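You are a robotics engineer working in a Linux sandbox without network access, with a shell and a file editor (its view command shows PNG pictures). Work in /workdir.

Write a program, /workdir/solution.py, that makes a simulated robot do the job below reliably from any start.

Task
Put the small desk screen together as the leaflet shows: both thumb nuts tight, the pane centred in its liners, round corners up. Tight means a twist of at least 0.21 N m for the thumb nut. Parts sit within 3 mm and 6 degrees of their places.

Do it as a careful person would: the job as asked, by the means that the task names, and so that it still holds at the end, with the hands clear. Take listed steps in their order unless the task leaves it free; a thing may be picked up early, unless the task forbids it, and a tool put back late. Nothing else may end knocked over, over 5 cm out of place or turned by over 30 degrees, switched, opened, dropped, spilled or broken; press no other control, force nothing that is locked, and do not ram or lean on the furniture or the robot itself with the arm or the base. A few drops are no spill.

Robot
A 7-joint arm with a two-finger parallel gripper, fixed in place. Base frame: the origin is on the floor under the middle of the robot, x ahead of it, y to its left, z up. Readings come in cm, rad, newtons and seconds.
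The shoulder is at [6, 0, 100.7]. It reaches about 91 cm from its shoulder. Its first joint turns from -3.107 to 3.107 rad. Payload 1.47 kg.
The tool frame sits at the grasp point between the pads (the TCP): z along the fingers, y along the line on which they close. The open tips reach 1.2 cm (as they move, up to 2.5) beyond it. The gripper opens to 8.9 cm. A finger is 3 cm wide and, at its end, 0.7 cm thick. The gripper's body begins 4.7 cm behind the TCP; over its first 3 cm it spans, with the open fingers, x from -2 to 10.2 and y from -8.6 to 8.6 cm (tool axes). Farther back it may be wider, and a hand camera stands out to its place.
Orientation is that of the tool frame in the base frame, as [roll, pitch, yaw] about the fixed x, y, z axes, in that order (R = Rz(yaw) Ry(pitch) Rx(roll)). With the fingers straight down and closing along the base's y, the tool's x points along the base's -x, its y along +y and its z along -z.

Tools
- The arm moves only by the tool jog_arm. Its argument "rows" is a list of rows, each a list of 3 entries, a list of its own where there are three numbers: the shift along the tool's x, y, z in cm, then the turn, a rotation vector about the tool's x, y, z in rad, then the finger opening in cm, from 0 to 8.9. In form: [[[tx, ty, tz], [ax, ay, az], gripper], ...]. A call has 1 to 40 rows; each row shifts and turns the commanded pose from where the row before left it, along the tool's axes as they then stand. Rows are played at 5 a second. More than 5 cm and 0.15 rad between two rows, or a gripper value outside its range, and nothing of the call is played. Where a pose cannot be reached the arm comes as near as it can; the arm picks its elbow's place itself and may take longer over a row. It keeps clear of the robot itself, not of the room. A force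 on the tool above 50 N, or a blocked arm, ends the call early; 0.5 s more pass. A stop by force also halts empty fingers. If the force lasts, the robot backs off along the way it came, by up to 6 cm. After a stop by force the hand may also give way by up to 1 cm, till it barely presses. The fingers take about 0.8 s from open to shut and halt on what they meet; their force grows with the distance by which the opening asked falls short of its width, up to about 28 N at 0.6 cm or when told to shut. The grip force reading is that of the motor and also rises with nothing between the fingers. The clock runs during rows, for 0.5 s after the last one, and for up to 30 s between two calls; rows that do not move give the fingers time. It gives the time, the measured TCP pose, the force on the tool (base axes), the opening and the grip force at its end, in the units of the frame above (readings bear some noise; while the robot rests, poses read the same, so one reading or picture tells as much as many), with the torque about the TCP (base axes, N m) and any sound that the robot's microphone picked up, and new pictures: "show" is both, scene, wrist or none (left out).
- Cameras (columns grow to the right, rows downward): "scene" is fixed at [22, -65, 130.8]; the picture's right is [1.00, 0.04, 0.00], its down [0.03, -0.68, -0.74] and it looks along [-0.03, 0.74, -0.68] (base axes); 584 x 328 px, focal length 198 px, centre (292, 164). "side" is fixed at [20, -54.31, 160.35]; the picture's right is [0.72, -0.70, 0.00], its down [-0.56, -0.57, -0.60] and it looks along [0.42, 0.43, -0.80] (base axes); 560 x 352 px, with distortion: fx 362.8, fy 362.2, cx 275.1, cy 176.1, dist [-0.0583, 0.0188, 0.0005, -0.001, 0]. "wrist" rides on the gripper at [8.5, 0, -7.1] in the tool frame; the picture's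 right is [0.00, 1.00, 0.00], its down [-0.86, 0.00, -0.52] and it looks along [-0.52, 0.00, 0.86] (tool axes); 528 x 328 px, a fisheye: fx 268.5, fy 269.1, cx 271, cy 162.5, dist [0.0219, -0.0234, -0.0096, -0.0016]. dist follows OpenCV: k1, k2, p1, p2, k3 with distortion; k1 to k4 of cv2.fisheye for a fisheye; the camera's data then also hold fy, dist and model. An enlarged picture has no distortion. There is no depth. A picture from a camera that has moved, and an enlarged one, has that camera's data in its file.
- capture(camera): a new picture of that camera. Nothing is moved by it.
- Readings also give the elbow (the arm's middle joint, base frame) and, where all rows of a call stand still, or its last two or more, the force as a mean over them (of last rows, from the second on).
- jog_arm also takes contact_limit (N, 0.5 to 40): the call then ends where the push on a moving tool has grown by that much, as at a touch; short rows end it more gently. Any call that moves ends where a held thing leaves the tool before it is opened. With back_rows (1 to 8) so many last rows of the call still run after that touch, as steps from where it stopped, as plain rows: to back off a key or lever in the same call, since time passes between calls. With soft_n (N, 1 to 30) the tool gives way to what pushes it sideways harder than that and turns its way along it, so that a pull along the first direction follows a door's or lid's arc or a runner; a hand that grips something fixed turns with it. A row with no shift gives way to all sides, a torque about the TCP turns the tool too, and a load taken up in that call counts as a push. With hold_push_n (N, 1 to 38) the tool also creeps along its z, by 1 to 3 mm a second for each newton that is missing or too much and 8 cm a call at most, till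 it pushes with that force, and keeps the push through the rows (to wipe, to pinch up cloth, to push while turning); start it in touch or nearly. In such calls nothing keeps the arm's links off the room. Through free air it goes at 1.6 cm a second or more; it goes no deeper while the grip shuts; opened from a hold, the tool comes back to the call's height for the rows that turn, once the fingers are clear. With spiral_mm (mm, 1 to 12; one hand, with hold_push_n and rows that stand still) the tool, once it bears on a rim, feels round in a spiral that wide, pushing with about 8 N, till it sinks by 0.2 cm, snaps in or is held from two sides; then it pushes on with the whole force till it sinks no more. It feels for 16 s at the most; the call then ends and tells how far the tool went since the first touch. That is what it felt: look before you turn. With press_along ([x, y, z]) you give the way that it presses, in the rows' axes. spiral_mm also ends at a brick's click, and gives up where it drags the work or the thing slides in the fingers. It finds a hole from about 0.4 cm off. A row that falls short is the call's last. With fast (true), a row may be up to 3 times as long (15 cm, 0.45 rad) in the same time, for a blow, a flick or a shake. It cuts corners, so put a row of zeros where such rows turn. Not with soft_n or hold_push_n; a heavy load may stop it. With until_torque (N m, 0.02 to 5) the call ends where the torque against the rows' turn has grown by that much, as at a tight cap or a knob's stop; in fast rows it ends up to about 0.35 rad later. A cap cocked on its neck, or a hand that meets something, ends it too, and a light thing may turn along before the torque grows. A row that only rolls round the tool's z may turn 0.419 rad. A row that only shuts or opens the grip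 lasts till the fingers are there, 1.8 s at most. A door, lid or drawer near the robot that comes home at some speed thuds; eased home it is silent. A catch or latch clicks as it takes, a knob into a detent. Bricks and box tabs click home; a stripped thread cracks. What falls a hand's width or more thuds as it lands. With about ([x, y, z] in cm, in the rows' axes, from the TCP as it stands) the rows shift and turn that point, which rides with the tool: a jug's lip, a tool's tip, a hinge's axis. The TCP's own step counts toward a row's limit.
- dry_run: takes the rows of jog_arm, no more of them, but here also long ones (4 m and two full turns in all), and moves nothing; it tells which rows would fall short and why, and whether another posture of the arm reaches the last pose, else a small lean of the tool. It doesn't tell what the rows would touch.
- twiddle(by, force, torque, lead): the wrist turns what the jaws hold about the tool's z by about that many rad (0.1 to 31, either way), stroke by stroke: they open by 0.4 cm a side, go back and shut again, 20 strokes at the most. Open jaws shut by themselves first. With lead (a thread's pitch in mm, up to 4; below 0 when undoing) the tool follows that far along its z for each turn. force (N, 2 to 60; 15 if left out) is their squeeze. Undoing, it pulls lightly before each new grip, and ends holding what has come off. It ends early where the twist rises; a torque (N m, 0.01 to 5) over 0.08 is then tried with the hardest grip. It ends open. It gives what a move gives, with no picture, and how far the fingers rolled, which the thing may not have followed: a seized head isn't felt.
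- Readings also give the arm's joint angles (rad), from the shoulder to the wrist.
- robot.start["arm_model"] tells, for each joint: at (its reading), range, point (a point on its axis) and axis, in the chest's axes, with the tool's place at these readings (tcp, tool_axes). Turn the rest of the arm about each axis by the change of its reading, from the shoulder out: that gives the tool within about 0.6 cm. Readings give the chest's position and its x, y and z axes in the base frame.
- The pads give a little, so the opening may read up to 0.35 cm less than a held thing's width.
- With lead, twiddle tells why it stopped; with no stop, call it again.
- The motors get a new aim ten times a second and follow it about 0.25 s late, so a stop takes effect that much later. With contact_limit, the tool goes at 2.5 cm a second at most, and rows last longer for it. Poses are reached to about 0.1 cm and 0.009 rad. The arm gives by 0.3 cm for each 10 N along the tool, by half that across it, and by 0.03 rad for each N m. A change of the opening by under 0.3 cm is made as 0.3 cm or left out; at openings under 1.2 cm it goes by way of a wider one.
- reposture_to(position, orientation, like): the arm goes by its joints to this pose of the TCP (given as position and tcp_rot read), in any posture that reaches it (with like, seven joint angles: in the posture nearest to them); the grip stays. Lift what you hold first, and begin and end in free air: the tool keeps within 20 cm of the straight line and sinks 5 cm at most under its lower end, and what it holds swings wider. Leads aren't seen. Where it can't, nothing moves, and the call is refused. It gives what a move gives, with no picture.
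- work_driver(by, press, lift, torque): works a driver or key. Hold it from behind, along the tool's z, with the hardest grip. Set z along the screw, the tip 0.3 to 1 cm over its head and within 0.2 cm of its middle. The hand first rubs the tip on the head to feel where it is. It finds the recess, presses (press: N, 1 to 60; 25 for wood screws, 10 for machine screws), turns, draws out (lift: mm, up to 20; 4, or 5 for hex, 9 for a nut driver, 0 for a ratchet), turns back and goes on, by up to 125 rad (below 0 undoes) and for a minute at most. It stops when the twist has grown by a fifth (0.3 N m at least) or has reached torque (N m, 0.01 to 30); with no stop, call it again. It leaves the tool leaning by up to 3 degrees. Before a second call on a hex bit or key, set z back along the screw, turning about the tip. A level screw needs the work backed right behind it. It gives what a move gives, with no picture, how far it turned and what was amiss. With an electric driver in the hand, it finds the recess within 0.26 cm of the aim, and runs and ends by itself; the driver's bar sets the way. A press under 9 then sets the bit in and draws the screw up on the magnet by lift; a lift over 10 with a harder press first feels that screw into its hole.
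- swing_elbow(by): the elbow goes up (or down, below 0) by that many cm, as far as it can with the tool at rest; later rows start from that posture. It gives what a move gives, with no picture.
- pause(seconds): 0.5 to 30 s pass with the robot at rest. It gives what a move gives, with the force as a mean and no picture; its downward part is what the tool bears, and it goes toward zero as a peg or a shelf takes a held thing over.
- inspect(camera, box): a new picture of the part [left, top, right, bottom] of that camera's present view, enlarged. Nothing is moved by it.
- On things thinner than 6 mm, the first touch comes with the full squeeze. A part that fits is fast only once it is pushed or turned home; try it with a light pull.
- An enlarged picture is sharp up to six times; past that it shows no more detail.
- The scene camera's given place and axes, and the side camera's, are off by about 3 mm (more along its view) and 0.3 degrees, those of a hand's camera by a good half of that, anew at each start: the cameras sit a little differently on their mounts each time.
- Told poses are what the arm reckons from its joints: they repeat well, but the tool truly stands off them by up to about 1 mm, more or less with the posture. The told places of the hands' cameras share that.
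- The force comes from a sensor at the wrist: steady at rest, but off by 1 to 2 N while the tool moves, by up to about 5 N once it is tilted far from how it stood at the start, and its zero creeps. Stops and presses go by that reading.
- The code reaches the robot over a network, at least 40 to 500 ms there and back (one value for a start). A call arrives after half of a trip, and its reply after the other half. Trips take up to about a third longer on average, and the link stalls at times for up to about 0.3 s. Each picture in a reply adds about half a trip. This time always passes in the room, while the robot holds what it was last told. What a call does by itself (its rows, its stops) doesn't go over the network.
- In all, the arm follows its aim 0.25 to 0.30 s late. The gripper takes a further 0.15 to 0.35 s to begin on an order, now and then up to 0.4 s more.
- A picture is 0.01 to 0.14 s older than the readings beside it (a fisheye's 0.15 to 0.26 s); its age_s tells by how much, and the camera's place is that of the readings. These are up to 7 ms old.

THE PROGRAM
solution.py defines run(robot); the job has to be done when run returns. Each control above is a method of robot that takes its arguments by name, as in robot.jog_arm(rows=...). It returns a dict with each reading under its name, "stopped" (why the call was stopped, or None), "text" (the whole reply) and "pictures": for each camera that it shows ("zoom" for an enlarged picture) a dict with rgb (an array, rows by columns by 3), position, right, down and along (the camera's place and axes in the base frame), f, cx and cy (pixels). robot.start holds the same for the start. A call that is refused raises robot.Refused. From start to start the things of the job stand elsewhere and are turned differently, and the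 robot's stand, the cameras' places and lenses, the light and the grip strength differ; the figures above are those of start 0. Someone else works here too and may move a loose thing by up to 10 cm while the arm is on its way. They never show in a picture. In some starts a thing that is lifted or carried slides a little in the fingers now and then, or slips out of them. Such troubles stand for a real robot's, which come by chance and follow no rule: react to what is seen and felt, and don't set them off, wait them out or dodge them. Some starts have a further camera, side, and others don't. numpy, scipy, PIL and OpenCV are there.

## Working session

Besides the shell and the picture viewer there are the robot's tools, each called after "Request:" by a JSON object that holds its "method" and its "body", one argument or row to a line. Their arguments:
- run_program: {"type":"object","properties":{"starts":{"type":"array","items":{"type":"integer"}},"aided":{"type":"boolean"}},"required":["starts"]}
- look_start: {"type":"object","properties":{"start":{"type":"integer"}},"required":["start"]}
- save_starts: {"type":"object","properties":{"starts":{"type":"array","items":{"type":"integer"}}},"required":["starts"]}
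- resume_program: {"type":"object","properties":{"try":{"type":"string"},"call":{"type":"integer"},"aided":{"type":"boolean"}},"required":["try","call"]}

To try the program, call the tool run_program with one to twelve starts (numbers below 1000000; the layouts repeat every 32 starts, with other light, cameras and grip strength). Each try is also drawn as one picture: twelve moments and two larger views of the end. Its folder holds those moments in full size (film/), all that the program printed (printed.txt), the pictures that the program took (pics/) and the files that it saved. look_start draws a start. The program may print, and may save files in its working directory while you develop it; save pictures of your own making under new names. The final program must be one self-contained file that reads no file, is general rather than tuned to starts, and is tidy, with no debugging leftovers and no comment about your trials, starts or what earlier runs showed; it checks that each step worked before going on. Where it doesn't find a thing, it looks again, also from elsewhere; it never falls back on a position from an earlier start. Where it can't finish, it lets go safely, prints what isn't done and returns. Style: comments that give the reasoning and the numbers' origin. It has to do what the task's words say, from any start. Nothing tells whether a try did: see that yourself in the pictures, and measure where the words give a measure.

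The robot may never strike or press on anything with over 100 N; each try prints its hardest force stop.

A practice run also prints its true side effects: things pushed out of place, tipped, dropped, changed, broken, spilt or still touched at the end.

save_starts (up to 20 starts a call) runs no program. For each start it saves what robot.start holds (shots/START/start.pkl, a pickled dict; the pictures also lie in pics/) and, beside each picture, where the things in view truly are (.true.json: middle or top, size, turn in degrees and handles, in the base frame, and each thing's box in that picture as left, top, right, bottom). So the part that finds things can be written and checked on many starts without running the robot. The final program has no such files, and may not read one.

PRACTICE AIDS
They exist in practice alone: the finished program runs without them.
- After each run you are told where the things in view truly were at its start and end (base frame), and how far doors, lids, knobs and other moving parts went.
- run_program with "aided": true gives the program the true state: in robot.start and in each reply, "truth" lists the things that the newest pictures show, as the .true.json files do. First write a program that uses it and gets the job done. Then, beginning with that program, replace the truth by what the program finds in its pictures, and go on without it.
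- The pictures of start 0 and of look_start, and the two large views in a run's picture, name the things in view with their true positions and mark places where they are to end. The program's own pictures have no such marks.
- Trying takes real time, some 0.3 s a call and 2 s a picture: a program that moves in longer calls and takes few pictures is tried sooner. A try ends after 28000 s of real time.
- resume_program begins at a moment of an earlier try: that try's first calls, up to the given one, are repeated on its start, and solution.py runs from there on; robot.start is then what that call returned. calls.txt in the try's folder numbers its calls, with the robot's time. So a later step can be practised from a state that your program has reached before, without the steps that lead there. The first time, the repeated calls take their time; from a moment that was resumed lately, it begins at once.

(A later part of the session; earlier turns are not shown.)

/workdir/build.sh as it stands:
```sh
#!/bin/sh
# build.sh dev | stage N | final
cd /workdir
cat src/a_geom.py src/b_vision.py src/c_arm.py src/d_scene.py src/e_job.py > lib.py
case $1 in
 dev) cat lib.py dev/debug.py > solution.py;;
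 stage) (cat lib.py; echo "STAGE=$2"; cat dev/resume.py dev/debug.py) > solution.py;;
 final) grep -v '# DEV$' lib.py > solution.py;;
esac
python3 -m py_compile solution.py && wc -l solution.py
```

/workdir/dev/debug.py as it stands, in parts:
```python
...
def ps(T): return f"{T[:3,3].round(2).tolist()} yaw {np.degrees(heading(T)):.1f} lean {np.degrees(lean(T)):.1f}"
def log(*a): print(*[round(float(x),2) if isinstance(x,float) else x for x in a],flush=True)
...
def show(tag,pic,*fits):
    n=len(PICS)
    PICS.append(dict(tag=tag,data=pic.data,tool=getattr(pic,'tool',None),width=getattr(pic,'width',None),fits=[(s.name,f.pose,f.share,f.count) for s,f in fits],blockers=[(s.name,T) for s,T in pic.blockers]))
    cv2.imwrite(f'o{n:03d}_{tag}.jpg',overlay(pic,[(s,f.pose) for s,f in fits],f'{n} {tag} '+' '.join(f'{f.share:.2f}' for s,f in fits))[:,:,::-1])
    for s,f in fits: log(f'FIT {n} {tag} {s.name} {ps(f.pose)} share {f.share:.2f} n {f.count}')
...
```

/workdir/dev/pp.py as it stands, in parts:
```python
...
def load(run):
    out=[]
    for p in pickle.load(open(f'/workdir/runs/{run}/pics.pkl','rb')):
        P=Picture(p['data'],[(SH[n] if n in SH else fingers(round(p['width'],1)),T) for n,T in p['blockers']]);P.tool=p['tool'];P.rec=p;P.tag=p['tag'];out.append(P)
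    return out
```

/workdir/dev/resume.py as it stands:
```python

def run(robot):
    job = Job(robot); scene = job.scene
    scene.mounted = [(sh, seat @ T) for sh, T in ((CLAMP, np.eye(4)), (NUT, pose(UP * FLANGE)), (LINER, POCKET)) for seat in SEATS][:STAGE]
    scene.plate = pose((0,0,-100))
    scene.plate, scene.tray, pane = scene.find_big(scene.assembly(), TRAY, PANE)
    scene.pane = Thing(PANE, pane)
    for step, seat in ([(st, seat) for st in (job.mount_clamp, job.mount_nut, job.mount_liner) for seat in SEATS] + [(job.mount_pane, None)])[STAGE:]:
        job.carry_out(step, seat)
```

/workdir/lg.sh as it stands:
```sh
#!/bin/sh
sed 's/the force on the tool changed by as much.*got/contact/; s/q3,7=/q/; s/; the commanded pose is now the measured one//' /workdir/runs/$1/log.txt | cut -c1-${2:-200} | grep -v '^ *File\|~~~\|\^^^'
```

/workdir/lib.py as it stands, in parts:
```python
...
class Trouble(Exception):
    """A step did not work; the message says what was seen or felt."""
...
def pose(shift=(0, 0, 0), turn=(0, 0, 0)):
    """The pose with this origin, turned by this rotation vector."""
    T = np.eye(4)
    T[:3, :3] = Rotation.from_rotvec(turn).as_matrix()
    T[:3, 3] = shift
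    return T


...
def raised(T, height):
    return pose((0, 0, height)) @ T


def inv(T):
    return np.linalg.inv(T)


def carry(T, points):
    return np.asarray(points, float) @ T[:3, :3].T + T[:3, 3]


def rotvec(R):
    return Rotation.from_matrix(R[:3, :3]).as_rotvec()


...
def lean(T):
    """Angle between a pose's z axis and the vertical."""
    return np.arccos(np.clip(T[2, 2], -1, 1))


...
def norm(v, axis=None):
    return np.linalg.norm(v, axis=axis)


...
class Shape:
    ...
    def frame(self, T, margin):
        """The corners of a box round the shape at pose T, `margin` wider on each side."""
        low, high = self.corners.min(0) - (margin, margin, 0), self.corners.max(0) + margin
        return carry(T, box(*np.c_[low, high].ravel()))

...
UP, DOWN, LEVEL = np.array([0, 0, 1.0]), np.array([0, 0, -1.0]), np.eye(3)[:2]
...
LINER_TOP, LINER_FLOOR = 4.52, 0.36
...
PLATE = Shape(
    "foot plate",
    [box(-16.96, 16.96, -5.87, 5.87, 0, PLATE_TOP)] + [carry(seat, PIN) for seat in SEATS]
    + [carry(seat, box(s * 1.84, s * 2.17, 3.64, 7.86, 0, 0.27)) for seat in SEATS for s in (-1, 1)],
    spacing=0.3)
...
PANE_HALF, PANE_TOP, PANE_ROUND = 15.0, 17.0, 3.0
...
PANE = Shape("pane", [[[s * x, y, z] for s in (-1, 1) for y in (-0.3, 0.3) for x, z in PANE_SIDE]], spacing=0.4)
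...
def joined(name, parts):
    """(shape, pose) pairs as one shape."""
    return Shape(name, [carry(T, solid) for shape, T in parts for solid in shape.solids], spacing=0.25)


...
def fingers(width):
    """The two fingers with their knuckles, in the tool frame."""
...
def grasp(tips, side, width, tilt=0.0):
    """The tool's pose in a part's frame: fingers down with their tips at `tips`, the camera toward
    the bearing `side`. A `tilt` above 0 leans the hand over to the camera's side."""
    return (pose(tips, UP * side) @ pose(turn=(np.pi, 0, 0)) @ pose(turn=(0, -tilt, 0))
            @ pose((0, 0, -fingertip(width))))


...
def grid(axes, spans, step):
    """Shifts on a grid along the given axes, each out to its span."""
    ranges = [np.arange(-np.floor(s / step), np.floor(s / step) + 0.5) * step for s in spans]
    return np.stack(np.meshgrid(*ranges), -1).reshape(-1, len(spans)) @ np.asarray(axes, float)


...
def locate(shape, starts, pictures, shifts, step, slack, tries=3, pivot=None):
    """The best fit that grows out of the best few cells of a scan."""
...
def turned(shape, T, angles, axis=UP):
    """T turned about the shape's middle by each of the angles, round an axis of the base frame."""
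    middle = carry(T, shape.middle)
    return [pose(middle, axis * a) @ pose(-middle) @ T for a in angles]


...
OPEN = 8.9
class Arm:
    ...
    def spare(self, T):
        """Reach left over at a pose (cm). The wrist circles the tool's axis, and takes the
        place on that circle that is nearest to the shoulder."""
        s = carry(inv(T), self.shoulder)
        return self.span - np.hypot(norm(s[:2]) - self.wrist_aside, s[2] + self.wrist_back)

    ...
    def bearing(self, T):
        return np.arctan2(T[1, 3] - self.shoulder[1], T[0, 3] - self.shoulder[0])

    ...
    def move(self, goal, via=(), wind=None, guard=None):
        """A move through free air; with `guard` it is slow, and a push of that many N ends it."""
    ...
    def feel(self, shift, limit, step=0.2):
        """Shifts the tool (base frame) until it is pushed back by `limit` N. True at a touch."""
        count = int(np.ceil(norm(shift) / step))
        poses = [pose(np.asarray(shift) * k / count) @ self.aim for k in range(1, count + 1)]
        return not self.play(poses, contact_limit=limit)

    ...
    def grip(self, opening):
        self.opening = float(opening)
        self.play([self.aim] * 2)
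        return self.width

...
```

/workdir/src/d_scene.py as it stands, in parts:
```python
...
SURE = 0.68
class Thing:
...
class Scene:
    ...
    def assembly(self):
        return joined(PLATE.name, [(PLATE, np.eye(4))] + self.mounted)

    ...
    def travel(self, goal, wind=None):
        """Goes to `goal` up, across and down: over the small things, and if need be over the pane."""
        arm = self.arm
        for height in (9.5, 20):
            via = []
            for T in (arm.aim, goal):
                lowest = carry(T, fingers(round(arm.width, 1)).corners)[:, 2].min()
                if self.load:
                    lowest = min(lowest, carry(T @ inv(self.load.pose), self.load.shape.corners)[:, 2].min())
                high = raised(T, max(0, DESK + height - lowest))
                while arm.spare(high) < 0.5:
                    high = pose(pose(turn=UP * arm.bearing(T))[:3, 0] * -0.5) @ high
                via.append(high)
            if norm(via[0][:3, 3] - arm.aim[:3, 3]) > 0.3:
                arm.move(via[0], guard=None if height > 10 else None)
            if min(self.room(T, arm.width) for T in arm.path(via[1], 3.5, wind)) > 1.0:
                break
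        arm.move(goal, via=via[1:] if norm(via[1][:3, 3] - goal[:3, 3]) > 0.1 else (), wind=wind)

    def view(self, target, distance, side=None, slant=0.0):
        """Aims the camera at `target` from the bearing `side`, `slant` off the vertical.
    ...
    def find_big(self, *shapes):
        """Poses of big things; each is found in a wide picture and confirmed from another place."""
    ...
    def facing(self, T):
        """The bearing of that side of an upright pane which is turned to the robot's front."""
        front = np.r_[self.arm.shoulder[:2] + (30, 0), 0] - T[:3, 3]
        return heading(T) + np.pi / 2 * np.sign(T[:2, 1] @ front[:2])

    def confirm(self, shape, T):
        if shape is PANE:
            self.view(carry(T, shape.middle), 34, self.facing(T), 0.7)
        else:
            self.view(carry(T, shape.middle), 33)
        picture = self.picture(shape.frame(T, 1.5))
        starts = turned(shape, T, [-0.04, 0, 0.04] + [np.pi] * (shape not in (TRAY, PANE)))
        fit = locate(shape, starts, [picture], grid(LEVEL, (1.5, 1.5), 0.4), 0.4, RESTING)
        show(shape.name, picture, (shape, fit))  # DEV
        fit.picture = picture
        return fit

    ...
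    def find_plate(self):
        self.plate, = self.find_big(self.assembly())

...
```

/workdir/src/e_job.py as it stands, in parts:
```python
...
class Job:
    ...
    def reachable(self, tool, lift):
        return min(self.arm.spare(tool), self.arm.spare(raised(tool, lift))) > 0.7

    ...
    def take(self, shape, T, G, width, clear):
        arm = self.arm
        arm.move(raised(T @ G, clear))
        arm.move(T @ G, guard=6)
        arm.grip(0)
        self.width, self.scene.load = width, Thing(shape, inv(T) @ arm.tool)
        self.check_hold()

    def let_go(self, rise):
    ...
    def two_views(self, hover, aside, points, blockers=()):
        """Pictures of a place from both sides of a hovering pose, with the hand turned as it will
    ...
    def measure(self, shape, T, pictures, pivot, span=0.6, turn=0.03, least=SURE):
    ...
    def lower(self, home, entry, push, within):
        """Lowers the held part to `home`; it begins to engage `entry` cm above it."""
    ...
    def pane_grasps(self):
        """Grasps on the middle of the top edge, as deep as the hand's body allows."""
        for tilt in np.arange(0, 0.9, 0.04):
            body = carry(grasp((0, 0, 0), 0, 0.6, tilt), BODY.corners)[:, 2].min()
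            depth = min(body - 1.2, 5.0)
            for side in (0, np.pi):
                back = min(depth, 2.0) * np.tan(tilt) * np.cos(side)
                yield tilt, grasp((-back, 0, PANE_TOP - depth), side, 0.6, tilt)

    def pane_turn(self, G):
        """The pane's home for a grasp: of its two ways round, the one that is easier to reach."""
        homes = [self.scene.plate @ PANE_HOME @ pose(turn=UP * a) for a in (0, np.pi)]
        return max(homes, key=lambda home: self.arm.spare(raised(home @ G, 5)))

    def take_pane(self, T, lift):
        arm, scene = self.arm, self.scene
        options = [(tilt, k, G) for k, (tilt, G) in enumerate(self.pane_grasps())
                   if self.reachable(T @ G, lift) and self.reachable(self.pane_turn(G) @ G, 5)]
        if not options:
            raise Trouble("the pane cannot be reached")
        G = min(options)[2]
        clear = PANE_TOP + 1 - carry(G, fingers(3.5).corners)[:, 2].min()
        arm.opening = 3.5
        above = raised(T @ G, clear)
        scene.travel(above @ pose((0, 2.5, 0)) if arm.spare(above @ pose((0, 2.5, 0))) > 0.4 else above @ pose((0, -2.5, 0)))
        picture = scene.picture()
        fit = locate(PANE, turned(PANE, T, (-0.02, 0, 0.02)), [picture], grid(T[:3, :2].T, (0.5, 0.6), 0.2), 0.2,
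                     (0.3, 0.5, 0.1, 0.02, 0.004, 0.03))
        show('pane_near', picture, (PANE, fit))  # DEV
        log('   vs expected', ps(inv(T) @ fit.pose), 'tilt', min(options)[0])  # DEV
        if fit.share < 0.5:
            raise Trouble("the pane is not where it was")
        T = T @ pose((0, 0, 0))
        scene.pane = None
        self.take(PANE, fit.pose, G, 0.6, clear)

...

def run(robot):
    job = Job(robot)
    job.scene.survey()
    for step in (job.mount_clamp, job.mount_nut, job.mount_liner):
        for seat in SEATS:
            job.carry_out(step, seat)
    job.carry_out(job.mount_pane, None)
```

View /workdir/v.png

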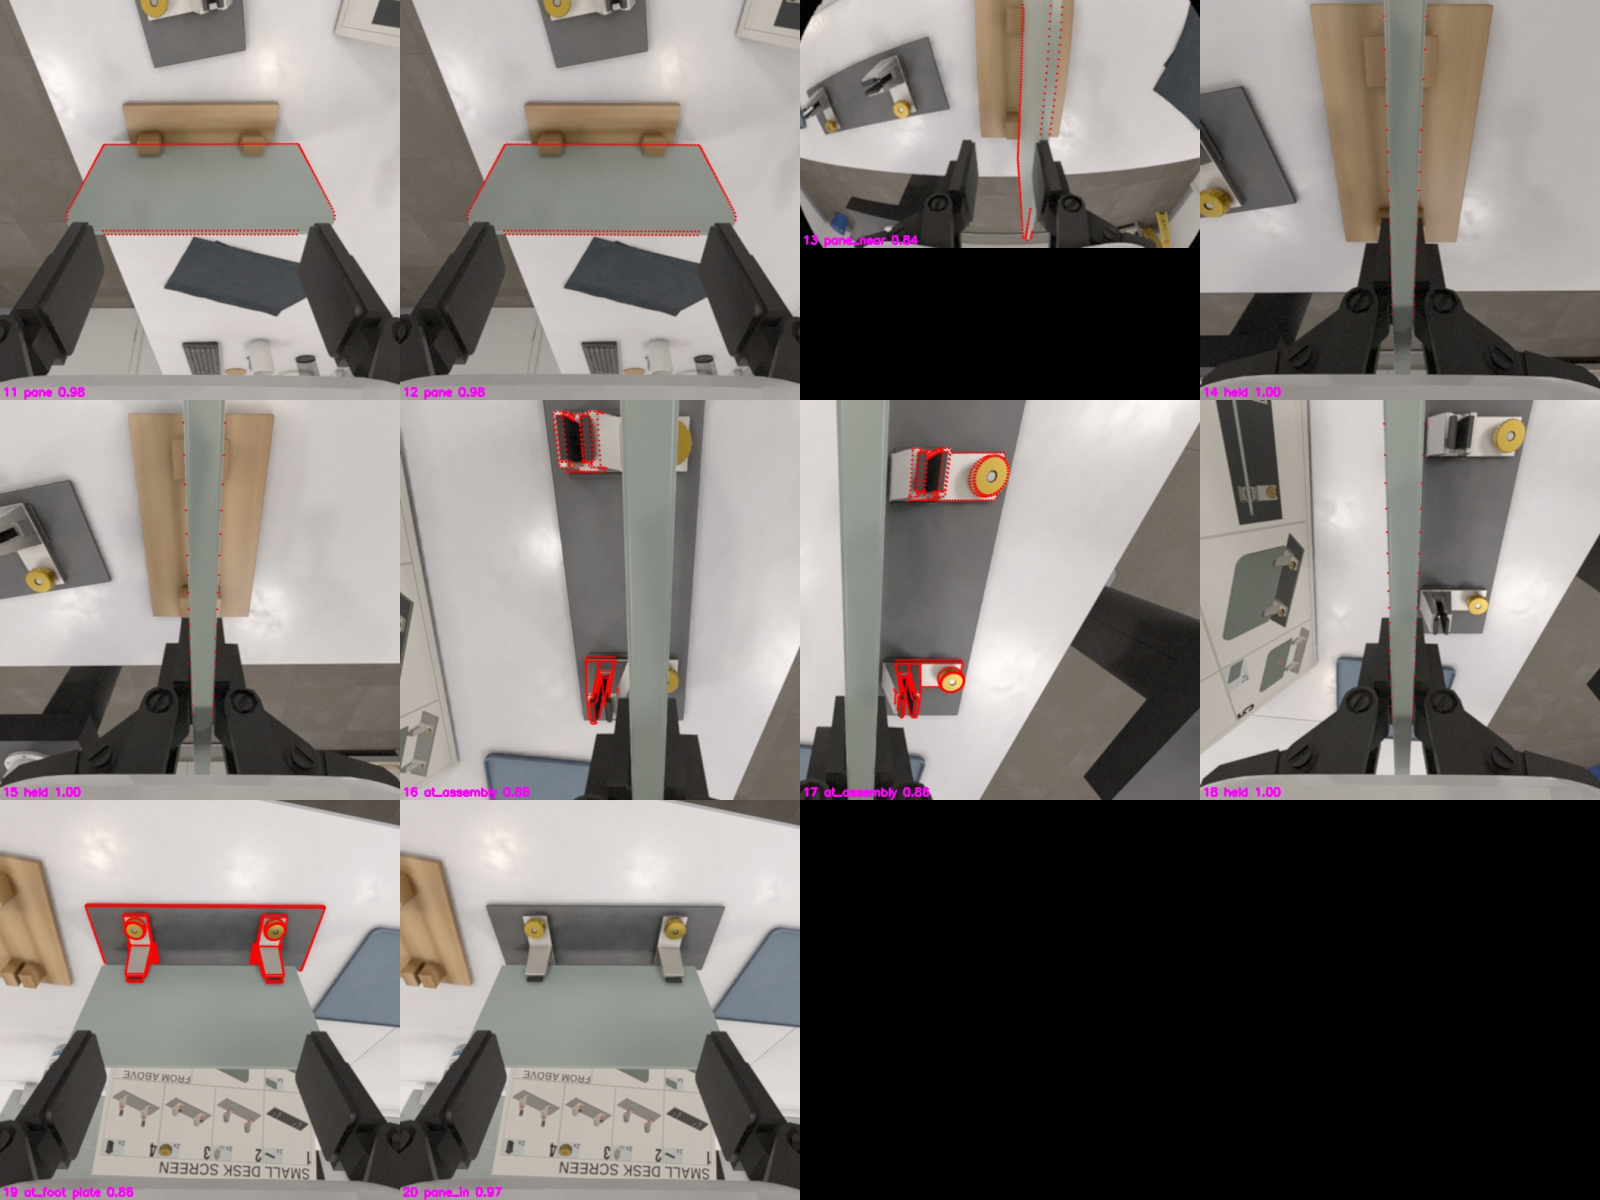

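```bash
cd /workdir && python3 - <<'E'
s=open('src/e_job.py').read()
a=s.index("    def take_pane(self, T, lift):")
b=s.index("def run(robot):")
new='''    def take_pane(self):
        arm, scene = self.arm, self.scene
        fit = scene.confirm(PANE, scene.pane.pose)
        T = scene.pane.pose = fit.pose if fit.share > SURE else scene.find_big(PANE)[0]
        G = next((G for G in self.pane_grasps()
                  if self.reachable(T @ G, 6) and self.reachable(self.pane_home(G) @ G, 5)), None)
        if G is None:
            raise Trouble("the pane cannot be reached")
        clear = PANE_TOP + 1 - carry(G, fingers(3.5).corners)[:, 2].min()
        arm.opening = 3.5
        scene.travel(max((raised(T @ G, clear) @ pose((0, y, 0)) for y in (-2.5, 2.5)), key=arm.spare))
        picture = scene.picture()
        fit = locate(PANE, turned(PANE, T, (-0.02, 0, 0.02)), [picture], grid([T[:3, 1]], [0.6], 0.2), 0.2,
                     (0.03, 0.5, 0.1, 0.02, 0.004, 0.03))
        show('pane_near', picture, (PANE, fit))  # DEV
        log('   vs expected', ps(inv(T) @ fit.pose), 'tilt', np.degrees(np.pi - lean(G)))  # DEV
        if fit.share < 0.55:
            raise Trouble("the pane is not where it was")
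        self.take(PANE, fit.pose, G, 0.6, clear)
        scene.pane = None
        arm.move(raised(arm.aim, 5), guard=15)

    def mount_pane(self, _):
        arm, scene = self.arm, self.scene
        if not scene.load:
            self.take_pane()
        holders = joined("assembly", scene.mounted)
        hover = raised(self.pane_home(self.hold) @ self.hold, 6.5)
        inward = [raised(T, hover[2, 3] - T[2, 3]) for T in (arm.aim, hover)]
        for T in inward:
            T[:2, 3] -= (T[:2, 3] - arm.shoulder[:2]) * max(0, 1 - 48 / norm(T[:2, 3] - arm.shoulder[:2]))
        arm.move(inward[1], via=inward[:1])
        while arm.spare(hover) < 0.8:
            hover = pose((-0.3, 0, 0)) @ hover
        pictures = self.two_views(hover, 4.5, holders.frame(scene.plate, 1))
        scene.plate = self.measure(holders, scene.plate, pictures, (0, 2.4, 7), least=0.5)
        home = self.pane_home(self.hold)
        self.lower(home, LINER_TOP - LINER_FLOOR, 12, 0.8)
        for _ in range(4):
            arm.feel(DOWN * 1.0, 7, 0.15)
            released = arm.tool.copy()
            self.let_go(7)
            scene.pane = Thing(PANE, home)
            off = self.check_pane(home)
            if abs(off[0, 3]) < 0.12 and abs(off[2, 3]) < 0.25:
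                return
            half = home[:3, 0] * off[0, 3] / 2
            arm.opening = 3.5
            scene.travel(raised(pose(half) @ released, 6))
            arm.move(pose(half) @ released, guard=6)
            arm.grip(0)
            arm.move(raised(arm.aim, 0.6), guard=15)
            arm.move(pose(-2 * half) @ arm.aim, guard=10)
        raise Trouble("the pane is not centred")

    def check_pane(self, home):
        """How the pane sits against its place on the plate, both taken from one picture."""
        scene = self.scene
        scene.view(carry(home, (0, 0, 5)), 36, scene.facing(home), 0.8)
        picture = scene.picture(np.vstack([PANE.frame(home, 2), PLATE.frame(scene.plate, 1)]))
        picture.blockers.append((joined("holders", scene.mounted), scene.plate))
        fit = locate(PANE, [home], [picture], grid(home[:3, [0, 2]].T, (3, 1), 0.3), 0.3, (3, 0.2, 0.5, 0.02, 0.03, 0.01))
        show('pane_in', picture, (PANE, fit))  # DEV
        if fit.share < SURE:
            raise Trouble("the pane is not seen in its liners")
        picture.blockers[-1] = (PANE, fit.pose)
        plate = self.measure(scene.assembly(), scene.plate, [picture], (0, 2.4, 3), least=0.5)
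        off = inv(home) @ scene.plate @ inv(plate) @ fit.pose
        log('   PANE off', ps(off), np.degrees(rotvec(off)))  # DEV
        return off

    def recover(self):
        arm, scene = self.arm, self.scene
        if scene.load and abs(arm.grip(0) - self.width) > 0.4:
            scene.load = None
        if not scene.load:
            arm.grip(min(OPEN, arm.width + 1))
            scene.loose = []
        goal = raised(arm.aim, 6)
        while arm.spare(goal) < 0.3:
            goal = raised(goal, -0.3)
        arm.move(goal)
        if not scene.load:
            scene.view(carry(scene.tray, (0, -10, 0)), 45)  # DEV
            show('after', scene.picture())  # DEV
        if not (scene.load and scene.load.shape is PANE):
            fit = scene.confirm(scene.assembly(), scene.plate)
            if fit.share > SURE:
                scene.plate = fit.pose
            else:
                scene.find_plate()

    def carry_out(self, step, seat):
        for attempt in range(3):
            try:
                return step(seat)
            except Trouble as trouble:
                print("Trouble: %s" % trouble)
                log(self.arm.reply['text'].replace('\\n', ' | '))  # DEV
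                self.recover()
        raise Trouble("gave up")


'''
s=s[:a]+new+s[b:]
s=s.replace("yield tilt, grasp((-back","yield grasp((-back").replace("def pane_turn","def pane_home")
s=s.replace('''        if shape is PANE:
            slack[0] = 0.01
''','''        if shape is PANE:
            slack[[0, 4]] = 0.01, 0.02
''')
open('src/e_job.py','w').write(s)
s=open('src/d_scene.py').read()
s=s.replace("arm.move(via[0], guard=None if height > 10 else None)","arm.move(via[0])")
s=s.replace('''        arm = self.arm
        outward = arm.bearing(pose(target))
''','''        arm = self.arm
        if not self.load:
            arm.opening = OPEN
        outward = arm.bearing(pose(target))
''')
open('src/d_scene.py','w').write(s)
E
./build.sh dev
```

```text
1209 solution.py
```

Request:
{"method": "run_program", "body": {
  "starts": [1,3,4,5,6,7],
  "aided": true
}}

```text
start 1: the program ran to its end; ended at 981 s after 303 calls; force stops 0; side effects: none; picture: runs/016_start1/film.png
truly, at the start (base frame, cm): screen foot plate middle [69.5, -16.5, 76.5], turned 77.0 degrees; screen clamp middle [67.8, 26.0, 78.6], turned -83.0 degrees; clamp liner middle [57.8, 28.1, 77.6], turned -77.0 degrees; screen clamp middle [67.9, 17.0, 78.6], turned -94.0 degrees; clamp liner middle [57.8, 23.1, 77.6], turned -109.0 degrees; frosted pane middle [62.5, -47.2, 84.7], turned 0.0 degrees; thumb nut middle [57.9, 17.6, 76.2], turned -89.0 degrees; thumb nut middle [58.0, 12.4, 76.2], turned -89.0 degrees; pane stand middle [62.5, -47.2, 77.2], turned -90.0 degrees
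truly, at the end (base frame, cm): screen foot plate middle [69.4, -16.5, 76.5], turned 77.0 degrees; screen clamp middle [71.8, -6.8, 79.0], turned 77.0 degrees; clamp liner middle [69.4, -6.2, 80.8], turned 77.0 degrees; screen clamp middle [67.2, -26.3, 79.0], turned 77.0 degrees; clamp liner middle [64.8, -25.8, 80.8], turned 77.0 degrees; frosted pane middle [62.5, -47.2, 84.7], turned 0.0 degrees; thumb nut middle [75.0, -7.5, 77.4], turned 61.0 degrees; thumb nut middle [70.4, -27.0, 77.4], turned 61.0 degrees; leaflet middle [92.7, -8.3, 88.3], turned -94.0 degrees; pane stand middle [62.5, -47.2, 77.2], turned -90.0 degrees; parts tray middle [64.4, 20.2, 75.5], turned -89.0 degrees

start 3: the program ran to its end; ended at 193 s after 93 calls; force stops 0; side effects: none; picture: runs/016_start3/film.png
truly, at the start (base frame, cm): screen foot plate middle [66.2, -14.0, 76.5], turned 115.0 degrees; screen clamp middle [68.2, 25.7, 78.6], turned -81.0 degrees; clamp liner middle [58.1, 27.4, 77.6], turned -75.0 degrees; screen clamp middle [68.7, 16.7, 78.6], turned -92.0 degrees; clamp liner middle [58.4, 22.4, 77.6], turned -107.0 degrees; frosted pane middle [68.7, -48.4, 84.7], turned -22.0 degrees; thumb nut middle [58.7, 16.9, 76.2], turned -87.0 degrees; thumb nut middle [59.0, 11.7, 76.2], turned -87.0 degrees
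truly, at the end (base frame, cm): screen foot plate middle [66.1, -14.1, 76.5], turned 115.0 degrees; screen clamp middle [70.5, -23.1, 79.0], turned 115.0 degrees; clamp liner middle [58.1, 27.4, 77.6], turned -75.0 degrees; screen clamp middle [61.9, -4.9, 79.2], turned 117.0 degrees; clamp liner middle [58.4, 22.4, 77.6], turned -107.0 degrees; frosted pane middle [68.7, -48.4, 84.7], turned -22.0 degrees; thumb nut middle [58.7, 16.9, 76.2], turned -87.0 degrees; thumb nut middle [59.0, 11.7, 76.2], turned -87.0 degrees; leaflet middle [90.4, -6.3, 88.3], turned -91.0 degrees; parts tray middle [65.0, 19.7, 75.5], turned -87.0 degrees; pane stand middle [68.7, -48.4, 77.2], turned -112.0 degrees
truly, parts that move: spray trigger turns from 0 (shut) to 19 (open) degrees: -0 at the start, -0 to -0 on the way, -0 at the end

start 4: the program ran to its end; ended at 823 s after 220 calls; force stops 0; side effects: screen liner1 is still touched; picture: runs/016_start4/film.png
truly, at the start (base frame, cm): screen foot plate middle [63.1, -9.7, 76.5], turned -117.0 degrees; screen clamp middle [70.1, 31.7, 78.6], turned -81.0 degrees; clamp liner middle [60.0, 33.4, 77.6], turned -75.0 degrees; screen clamp middle [70.6, 22.7, 78.6], turned -92.0 degrees; clamp liner middle [60.3, 28.4, 77.6], turned -107.0 degrees; frosted pane middle [69.1, -43.9, 84.7], turned 8.0 degrees; thumb nut middle [60.5, 22.9, 76.2], turned -87.0 degrees; thumb nut middle [60.8, 17.7, 76.2], turned -87.0 degrees
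truly, at the end (base frame, cm): screen foot plate middle [63.0, -9.7, 76.5], turned -117.0 degrees; screen clamp middle [58.5, -18.7, 79.0], turned -117.0 degrees; clamp liner middle [60.0, 33.4, 77.6], turned -75.0 degrees; screen clamp middle [67.5, -0.8, 79.0], turned -117.0 degrees; clamp liner middle [71.0, 1.5, 87.6], turned 67.0 degrees; frosted pane middle [69.1, -43.9, 84.7], turned 8.0 degrees; thumb nut middle [55.5, -17.1, 77.4], turned 59.0 degrees; thumb nut middle [64.5, 0.7, 77.4], turned 50.0 degrees; leaflet middle [90.2, -7.9, 88.3], turned -90.0 degrees; parts tray middle [66.9, 25.8, 75.5], turned -87.0 degrees

start 5: the program ran to its end; ended at 1059 s after 300 calls; force stops 0; side effects: none; picture: runs/016_start5/film.png
truly, at the start (base frame, cm): screen foot plate middle [64.7, -10.4, 76.5], turned -89.0 degrees; screen clamp middle [61.2, 31.8, 78.6], turned -72.0 degrees; clamp liner middle [50.9, 31.8, 77.6], turned -66.0 degrees; screen clamp middle [63.1, 23.0, 78.6], turned -83.0 degrees; clamp liner middle [52.0, 26.9, 77.6], turned -98.0 degrees; frosted pane middle [60.5, -39.7, 84.7], turned 16.0 degrees; thumb nut middle [53.2, 21.6, 76.2], turned -78.0 degrees; thumb nut middle [54.3, 16.5, 76.2], turned -78.0 degrees; parts tray middle [59.0, 25.4, 75.5], turned -78.0 degrees
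truly, at the end (base frame, cm): screen foot plate middle [64.5, -10.4, 76.5], turned -89.0 degrees; screen clamp middle [64.3, -0.4, 79.0], turned -88.0 degrees; clamp liner middle [66.7, -0.3, 80.8], turned 91.0 degrees; screen clamp middle [64.8, -20.3, 79.0], turned -89.0 degrees; clamp liner middle [67.2, -20.3, 80.8], turned 91.0 degrees; frosted pane middle [67.0, -10.4, 87.5], turned -89.0 degrees; thumb nut middle [60.9, -0.5, 77.4], turned 28.0 degrees; thumb nut middle [61.4, -20.5, 77.4], turned 58.0 degrees; leaflet middle [86.0, -7.6, 88.3], turned -90.0 degrees; pane stand middle [60.5, -39.6, 77.2], turned -74.0 degrees
truly, parts that move: spray trigger turns from 0 (shut) to 19 (open) degrees: -0 at the start, -0 to -0 on the way, -0 at the end; spray nozzle turns from 0 (shut) to 90 (open) degrees: 0 at the start, 0 to 0 on the way, 0 at the end

start 6: the program ran to its end; ended at 1100 s after 298 calls; force stops 0; side effects: none; picture: runs/016_start6/film.png
truly, at the start (base frame, cm): screen foot plate middle [58.5, -17.7, 76.5], turned -86.0 degrees; screen clamp middle [58.9, 20.4, 78.6], turned -82.0 degrees; clamp liner middle [48.8, 22.2, 77.6], turned -76.0 degrees; screen clamp middle [59.2, 11.4, 78.6], turned -93.0 degrees; clamp liner middle [49.0, 17.2, 77.6], turned -108.0 degrees; frosted pane middle [49.9, -45.9, 84.7], turned -1.0 degrees; thumb nut middle [49.2, 11.7, 76.2], turned -88.0 degrees; thumb nut middle [49.4, 6.5, 76.2], turned -88.0 degrees; pane stand middle [49.9, -45.9, 77.2], turned -91.0 degrees; leaflet middle [81.5, -17.5, 88.3], turned -85.0 degrees
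truly, at the end (base frame, cm): screen foot plate middle [58.4, -17.7, 76.5], turned -85.0 degrees; screen clamp middle [59.1, -27.7, 79.0], turned -85.0 degrees; clamp liner middle [61.6, -27.5, 80.8], turned 95.0 degrees; screen clamp middle [57.5, -7.7, 79.0], turned -85.0 degrees; clamp liner middle [60.0, -7.5, 80.8], turned 95.0 degrees; frosted pane middle [60.8, -17.5, 87.5], turned -86.0 degrees; thumb nut middle [54.2, -8.0, 77.4], turned 20.0 degrees; thumb nut middle [55.8, -28.0, 77.4], turned 79.0 degrees; pane stand middle [49.9, -45.8, 77.2], turned -91.0 degrees; leaflet middle [81.5, -17.5, 88.3], turned -85.0 degrees
truly, parts that move: spray trigger turns from 0 (shut) to 19 (open) degrees: -0 at the start, -0 to -0 on the way, -0 at the end; spray nozzle turns from 0 (shut) to 90 (open) degrees: 0 at the start, 0 to 0 on the way, 0 at the end

start 7: the program ran to its end; ended at 291 s after 108 calls; force stops 0; side effects: none; picture: runs/016_start7/film.png
truly, at the start (base frame, cm): screen foot plate middle [59.2, -8.9, 76.5], turned 90.0 degrees; screen clamp middle [63.7, 31.6, 78.6], turned -85.0 degrees; clamp liner middle [53.7, 34.0, 77.6], turned -79.0 degrees; screen clamp middle [63.5, 22.6, 78.6], turned -96.0 degrees; clamp liner middle [53.6, 29.1, 77.6], turned -111.0 degrees; frosted pane middle [57.6, -36.6, 84.7], turned 5.0 degrees; thumb nut middle [53.5, 23.6, 76.2], turned -91.0 degrees; thumb nut middle [53.4, 18.4, 76.2], turned -91.0 degrees; parts tray middle [60.0, 25.9, 75.5], turned -91.0 degrees
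truly, at the end (base frame, cm): screen foot plate middle [59.2, -8.9, 76.5], turned 90.0 degrees; screen clamp middle [59.3, -19.0, 79.0], turned 89.0 degrees; clamp liner middle [53.7, 34.0, 77.6], turned -79.0 degrees; screen clamp middle [63.5, 22.6, 78.6], turned -96.0 degrees; clamp liner middle [53.6, 29.1, 77.6], turned -111.0 degrees; frosted pane middle [57.6, -36.6, 84.7], turned 5.0 degrees; thumb nut middle [53.5, 23.6, 76.2], turned -91.0 degrees; thumb nut middle [53.4, 18.4, 76.2], turned -91.0 degrees; leaflet middle [87.8, 0.2, 88.3], turned -80.0 degrees; pane stand middle [57.6, -36.6, 77.2], turned -85.0 degrees; parts tray middle [60.0, 25.9, 75.5], turned -91.0 degrees
truly, parts that move: spray trigger turns from 0 (shut) to 19 (open) degrees: -0 at the start, -0 to -0 on the way, -0 at the end; spray nozzle turns from 0 (shut) to 90 (open) degrees: 0 at the start, 0 to 0 on the way, 0 at the end
```

```bash
cd /workdir; for s in 1 3 4 7; do echo "=== $s"; grep -n 'Trouble\|Error' runs/016_start$s/log.txt | cut -c1-200; done; ./lg.sh 016_start3 190
```

```text
=== 1
141:Trouble: the clamp is not where it was
172:Trouble: the arm fell short of a pose
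177:Trouble: the arm fell short of a pose
182:Trouble: the arm fell short of a pose
193:    raise Trouble("gave up")
194:<run_path>.Trouble: gave up
=== 3
51:Trouble: the clamp does not lie flat between its ribs
59:Trouble: no clamp was found
67:Trouble: no clamp was found
78:    raise Trouble("gave up")
79:<run_path>.Trouble: gave up
=== 4
132:Trouble: the arm fell short of a pose
151:    raise Trouble("the arm fell short of a pose")
152:<run_path>.Trouble: the arm fell short of a pose
173:    raise Trouble("the arm fell short of a pose")
174:<run_path>.Trouble: the arm fell short of a pose
=== 7
64:Trouble: no clamp was found
84:Trouble: no clamp was found
104:Trouble: no clamp was found
115:    raise Trouble("gave up")
116:<run_path>.Trouble: gave up
FIT 0 foot plate foot plate [66.05, -14.2, 75.47] yaw 114.6 lean 0.1 share 0.93 n 597
FIT 1 foot plate foot plate [65.96, -14.25, 75.51] yaw 114.6 lean 0.1 share 0.94 n 579
FIT 2 tray tray [64.99, 19.65, 74.81] yaw 93.2 lean 0.1 share 0.96 n 213
FIT 3 tray tray [64.8, 19.59, 74.86] yaw 93.0 lean 0.1 share 0.96 n 171
FIT 4 pane pane [56.01, 18.44, 76.15] yaw -178.7 lean 0.0 share 0.40 n 162
FIT 5 pane pane [90.54, -87.19, 76.16] yaw 99.3 lean 0.0 share 0.04 n 43
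FIT 6 pane pane [70.78, -10.18, 76.2] yaw 112.3 lean 0.2 share 0.50 n 194
FIT 7 pane pane [69.82, 7.77, 76.17] yaw 172.4 lean 0.0 share 0.64 n 255
FIT 8 pane pane [70.55, 8.06, 76.33] yaw 174.6 lean 0.1 share 0.36 n 253
FIT 9 pane pane [51.95, 64.59, 76.36] yaw 166.2 lean 0.1 share 0.51 n 246
FIT 10 pane pane [68.7, -48.48, 76.3] yaw 157.8 lean 0.1 share 0.74 n 321
FIT 11 pane pane [68.7, -48.57, 76.49] yaw 157.8 lean 0.4 share 0.92 n 269
FIT 12 clamp clamp [64.93, 24.9, 75.52] yaw -80.8 lean 0.0 share 0.91 n 716
FIT 12 clamp clamp [65.35, 16.46, 75.56] yaw -91.9 lean 0.1 share 0.84 n 638
FIT 13 thumb nut thumb nut [58.52, 16.6, 75.42] yaw -0.0 lean 0.0 share 0.94 n 178
FIT 13 thumb nut thumb nut [58.81, 11.37, 75.5] yaw 0.4 lean 0.0 share 0.92 n 186
FIT 14 liner liner [57.95, 27.22, 75.27] yaw 105.2 lean 0.0 share 0.86 n 346
FIT 14 liner liner [58.21, 22.16, 75.33] yaw 73.0 lean 0.0 share 0.81 n 167
FIT 15 clamp clamp [64.83, 25.15, 75.65] yaw -80.9 lean 0.0 share 0.81 n 442
  #27 jog_ n=14 {'contact_limit': 6} t=70.5 p=[70.47, 26.02, 79.59] F=[-0.6, 0.1, -0.1] T=[-0.01, -0.08, 0.0] w=4.46 g=0.0 q1.0,-2.6 
FIT 16 held clamp [64.85, 25.09, 75.63] yaw -80.8 lean 0.6 share 0.87 n 348
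   in hand change [-0.04  0.01  0.04] [ 0.04  0.57 -0.07]
FIT 17 at_foot plate foot plate [66.17, -14.14, 75.36] yaw 114.9 lean 0.2 share 0.93 n 408
FIT 18 at_foot plate foot plate [66.17, -14.14, 75.36] yaw 114.9 lean 0.2 share 0.93 n 408
   vs expected [0.01, -0.24, -0.14] yaw 0.3 lean 0.2
FIT 19 held clamp [71.69, -18.88, 79.63] yaw 114.8 lean 0.7 share 0.94 n 347
   in hand change [ 0.02  0.   -0.  ] [ 0.04 -0.55  0.04]
  #38 jog_ n=3 {'contact_limit': 8} t=85.2 p=[68.29, -24.15, 82.96] F=[-0.2, -0.1, -1.4] T=[0.01, -0.02, 0.0] w=3.28 g=27.9 q0.6,-0.5 
  #43 jog_ n=22 {'contact_limit': 4} t=92.8 p=[68.28, -24.15, 81.19] F=[1.8, 0.8, -2.3] T=[0.02, -0.04, 0.0] w=3.28 g=28.0 q0.6,-0.5 ["stopped in row 12: contact"]
TOUCH left 1.28
  #44 jog_ n=10 {'hold_push_n': 8, 'spiral_mm': 3, 'press_along': [-0.004999979166692708, -0.0015926330083668478, 0.9999862317694346]} t=100.7 p=[68.4, -24.15, 79.98] F=[-0.9, 0.1, 0.6] T=[0
SPIRAL left [0.18 0.01 0.07]
FIT 20 placed clamp [73.5, -21.96, 76.09] yaw 114.5 lean 1.4 share 0.86 n 450
   PLACED off [-0.17, 0.03, 0.09] yaw -0.4 lean 1.4
FIT 21 clamp clamp [65.3, 16.77, 75.66] yaw -92.1 lean 0.1 share 0.85 n 447
  #53 jog_ n=14 {'contact_limit': 6} t=116.0 p=[70.95, 16.58, 79.61] F=[-0.2, 0.2, 0.2] T=[-0.04, -0.03, 0.01] w=4.57 g=0.1 q1.0,-2.5 
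FIT 22 held clamp [65.31, 16.75, 75.63] yaw -92.0 lean 0.7 share 0.88 n 342
   in hand change [-0.04 -0.04  0.03] [0.04 0.66 0.08]
FIT 23 at_foot plate foot plate [66.19, -14.21, 75.49] yaw 114.7 lean 0.4 share 0.97 n 492
FIT 24 at_foot plate foot plate [66.19, -14.21, 75.49] yaw 114.7 lean 0.4 share 0.97 n 492
   vs expected [-0.07, 0.01, 0.13] yaw -0.2 lean 0.2
FIT 25 held clamp [63.4, -0.63, 79.06] yaw 114.8 lean 2.3 share 0.87 n 355
   in hand change [-0.08  0.02 -0.1 ] [ 0.08  2.24 -0.17]
  #64 jog_ n=2 {'contact_limit': 8} t=130.7 p=[59.83, -6.03, 83.1] F=[-0.3, -0.4, -1.5] T=[0.06, -0.03, 0.01] w=3.28 g=27.7 q0.7,-0.3 
  #67 jog_ n=22 {'contact_limit': 4} t=136.1 p=[59.89, -6.1, 81.14] F=[1.4, 0.7, -1.5] T=[-0.01, 0.03, 0.01] w=3.28 g=27.3 q0.7,-0.2 ["stopped in row 13: contact"]
TOUCH left 1.11
  #68 jog_ n=10 {'hold_push_n': 8, 'spiral_mm': 3, 'press_along': [-0.053973759826109545, -0.010577015453032156, 0.9984863344054038]} t=153.7 p=[59.86, -6.11, 80.31] F=[1.3, 2.4, 5.4] T=[0.0
SPIRAL left [ 0.05 -0.04  0.28]
FIT 26 placed clamp [64.96, -3.78, 76.22] yaw 116.8 lean 4.9 share 0.85 n 592
   PLACED off [-0.02, 0.16, 0.19] yaw 2.2 lean 4.6
Trouble: the clamp does not lie flat between its ribs
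t: 157.2 | position: [59.69, -6.26, 86.46] | tcp_rot: [3.119, -0.045, 0.47] | wrist_force: [0.0, 0.0, -0.1] | wrist_torque: [0.01, 0.01, 0.01] | width: 4.25 | grip_force: 0.1 | joint angles:
FIT 28 foot plate foot plate [65.94, -14.34, 75.49] yaw 114.7 lean 0.3 share 0.88 n 1022
FIT 29 clamp clamp [77.59, 22.35, 75.22] yaw 3.3 lean 0.0 share 0.33 n 658
FIT 30 thumb nut thumb nut [58.51, 16.6, 75.47] yaw -0.0 lean 0.0 share 0.96 n 178
FIT 30 thumb nut thumb nut [58.78, 11.36, 75.48] yaw -1.4 lean 0.0 share 0.92 n 186
FIT 31 liner liner [58.18, 22.14, 75.33] yaw 73.1 lean 0.0 share 0.88 n 167
FIT 31 liner liner [57.9, 27.21, 75.24] yaw 105.1 lean 0.0 share 0.87 n 340
Trouble: no clamp was found
t: 168.8 | position: [61.31, 18.41, 94.76] | tcp_rot: [3.14, -0.545, 0.323] | wrist_force: [0.1, -0.4, -0.7] | wrist_torque: [0.07, -0.04, 0.04] | width: 8.86 | grip_force: 0.0 | joint angle
FIT 33 foot plate foot plate [65.93, -14.29, 75.45] yaw 114.7 lean 0.3 share 0.90 n 1026
FIT 34 clamp clamp [55.57, 8.92, 75.13] yaw -51.1 lean 0.0 share 0.32 n 751
FIT 35 thumb nut thumb nut [58.52, 16.64, 75.37] yaw -0.0 lean 0.0 share 0.93 n 177
FIT 35 thumb nut thumb nut [58.81, 11.41, 75.49] yaw 4.6 lean 0.0 share 0.93 n 186
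FIT 36 liner liner [58.22, 22.19, 75.32] yaw 72.9 lean 0.0 share 0.85 n 169
FIT 36 liner liner [57.95, 27.25, 75.25] yaw 105.2 lean 0.0 share 0.84 n 341
Trouble: no clamp was found
t: 182.3 | position: [61.3, 18.4, 94.74] | tcp_rot: [-3.141, -0.546, 0.323] | wrist_force: [-0.1, -0.4, -0.6] | wrist_torque: [0.06, -0.05, 0.02] | width: 8.86 | grip_force: 0.0 | joint angl
FIT 38 foot plate foot plate [65.9, -14.32, 75.44] yaw 114.7 lean 0.4 share 0.89 n 1025
Traceback (most recent call last):
<run_path>.Trouble: gave up
```

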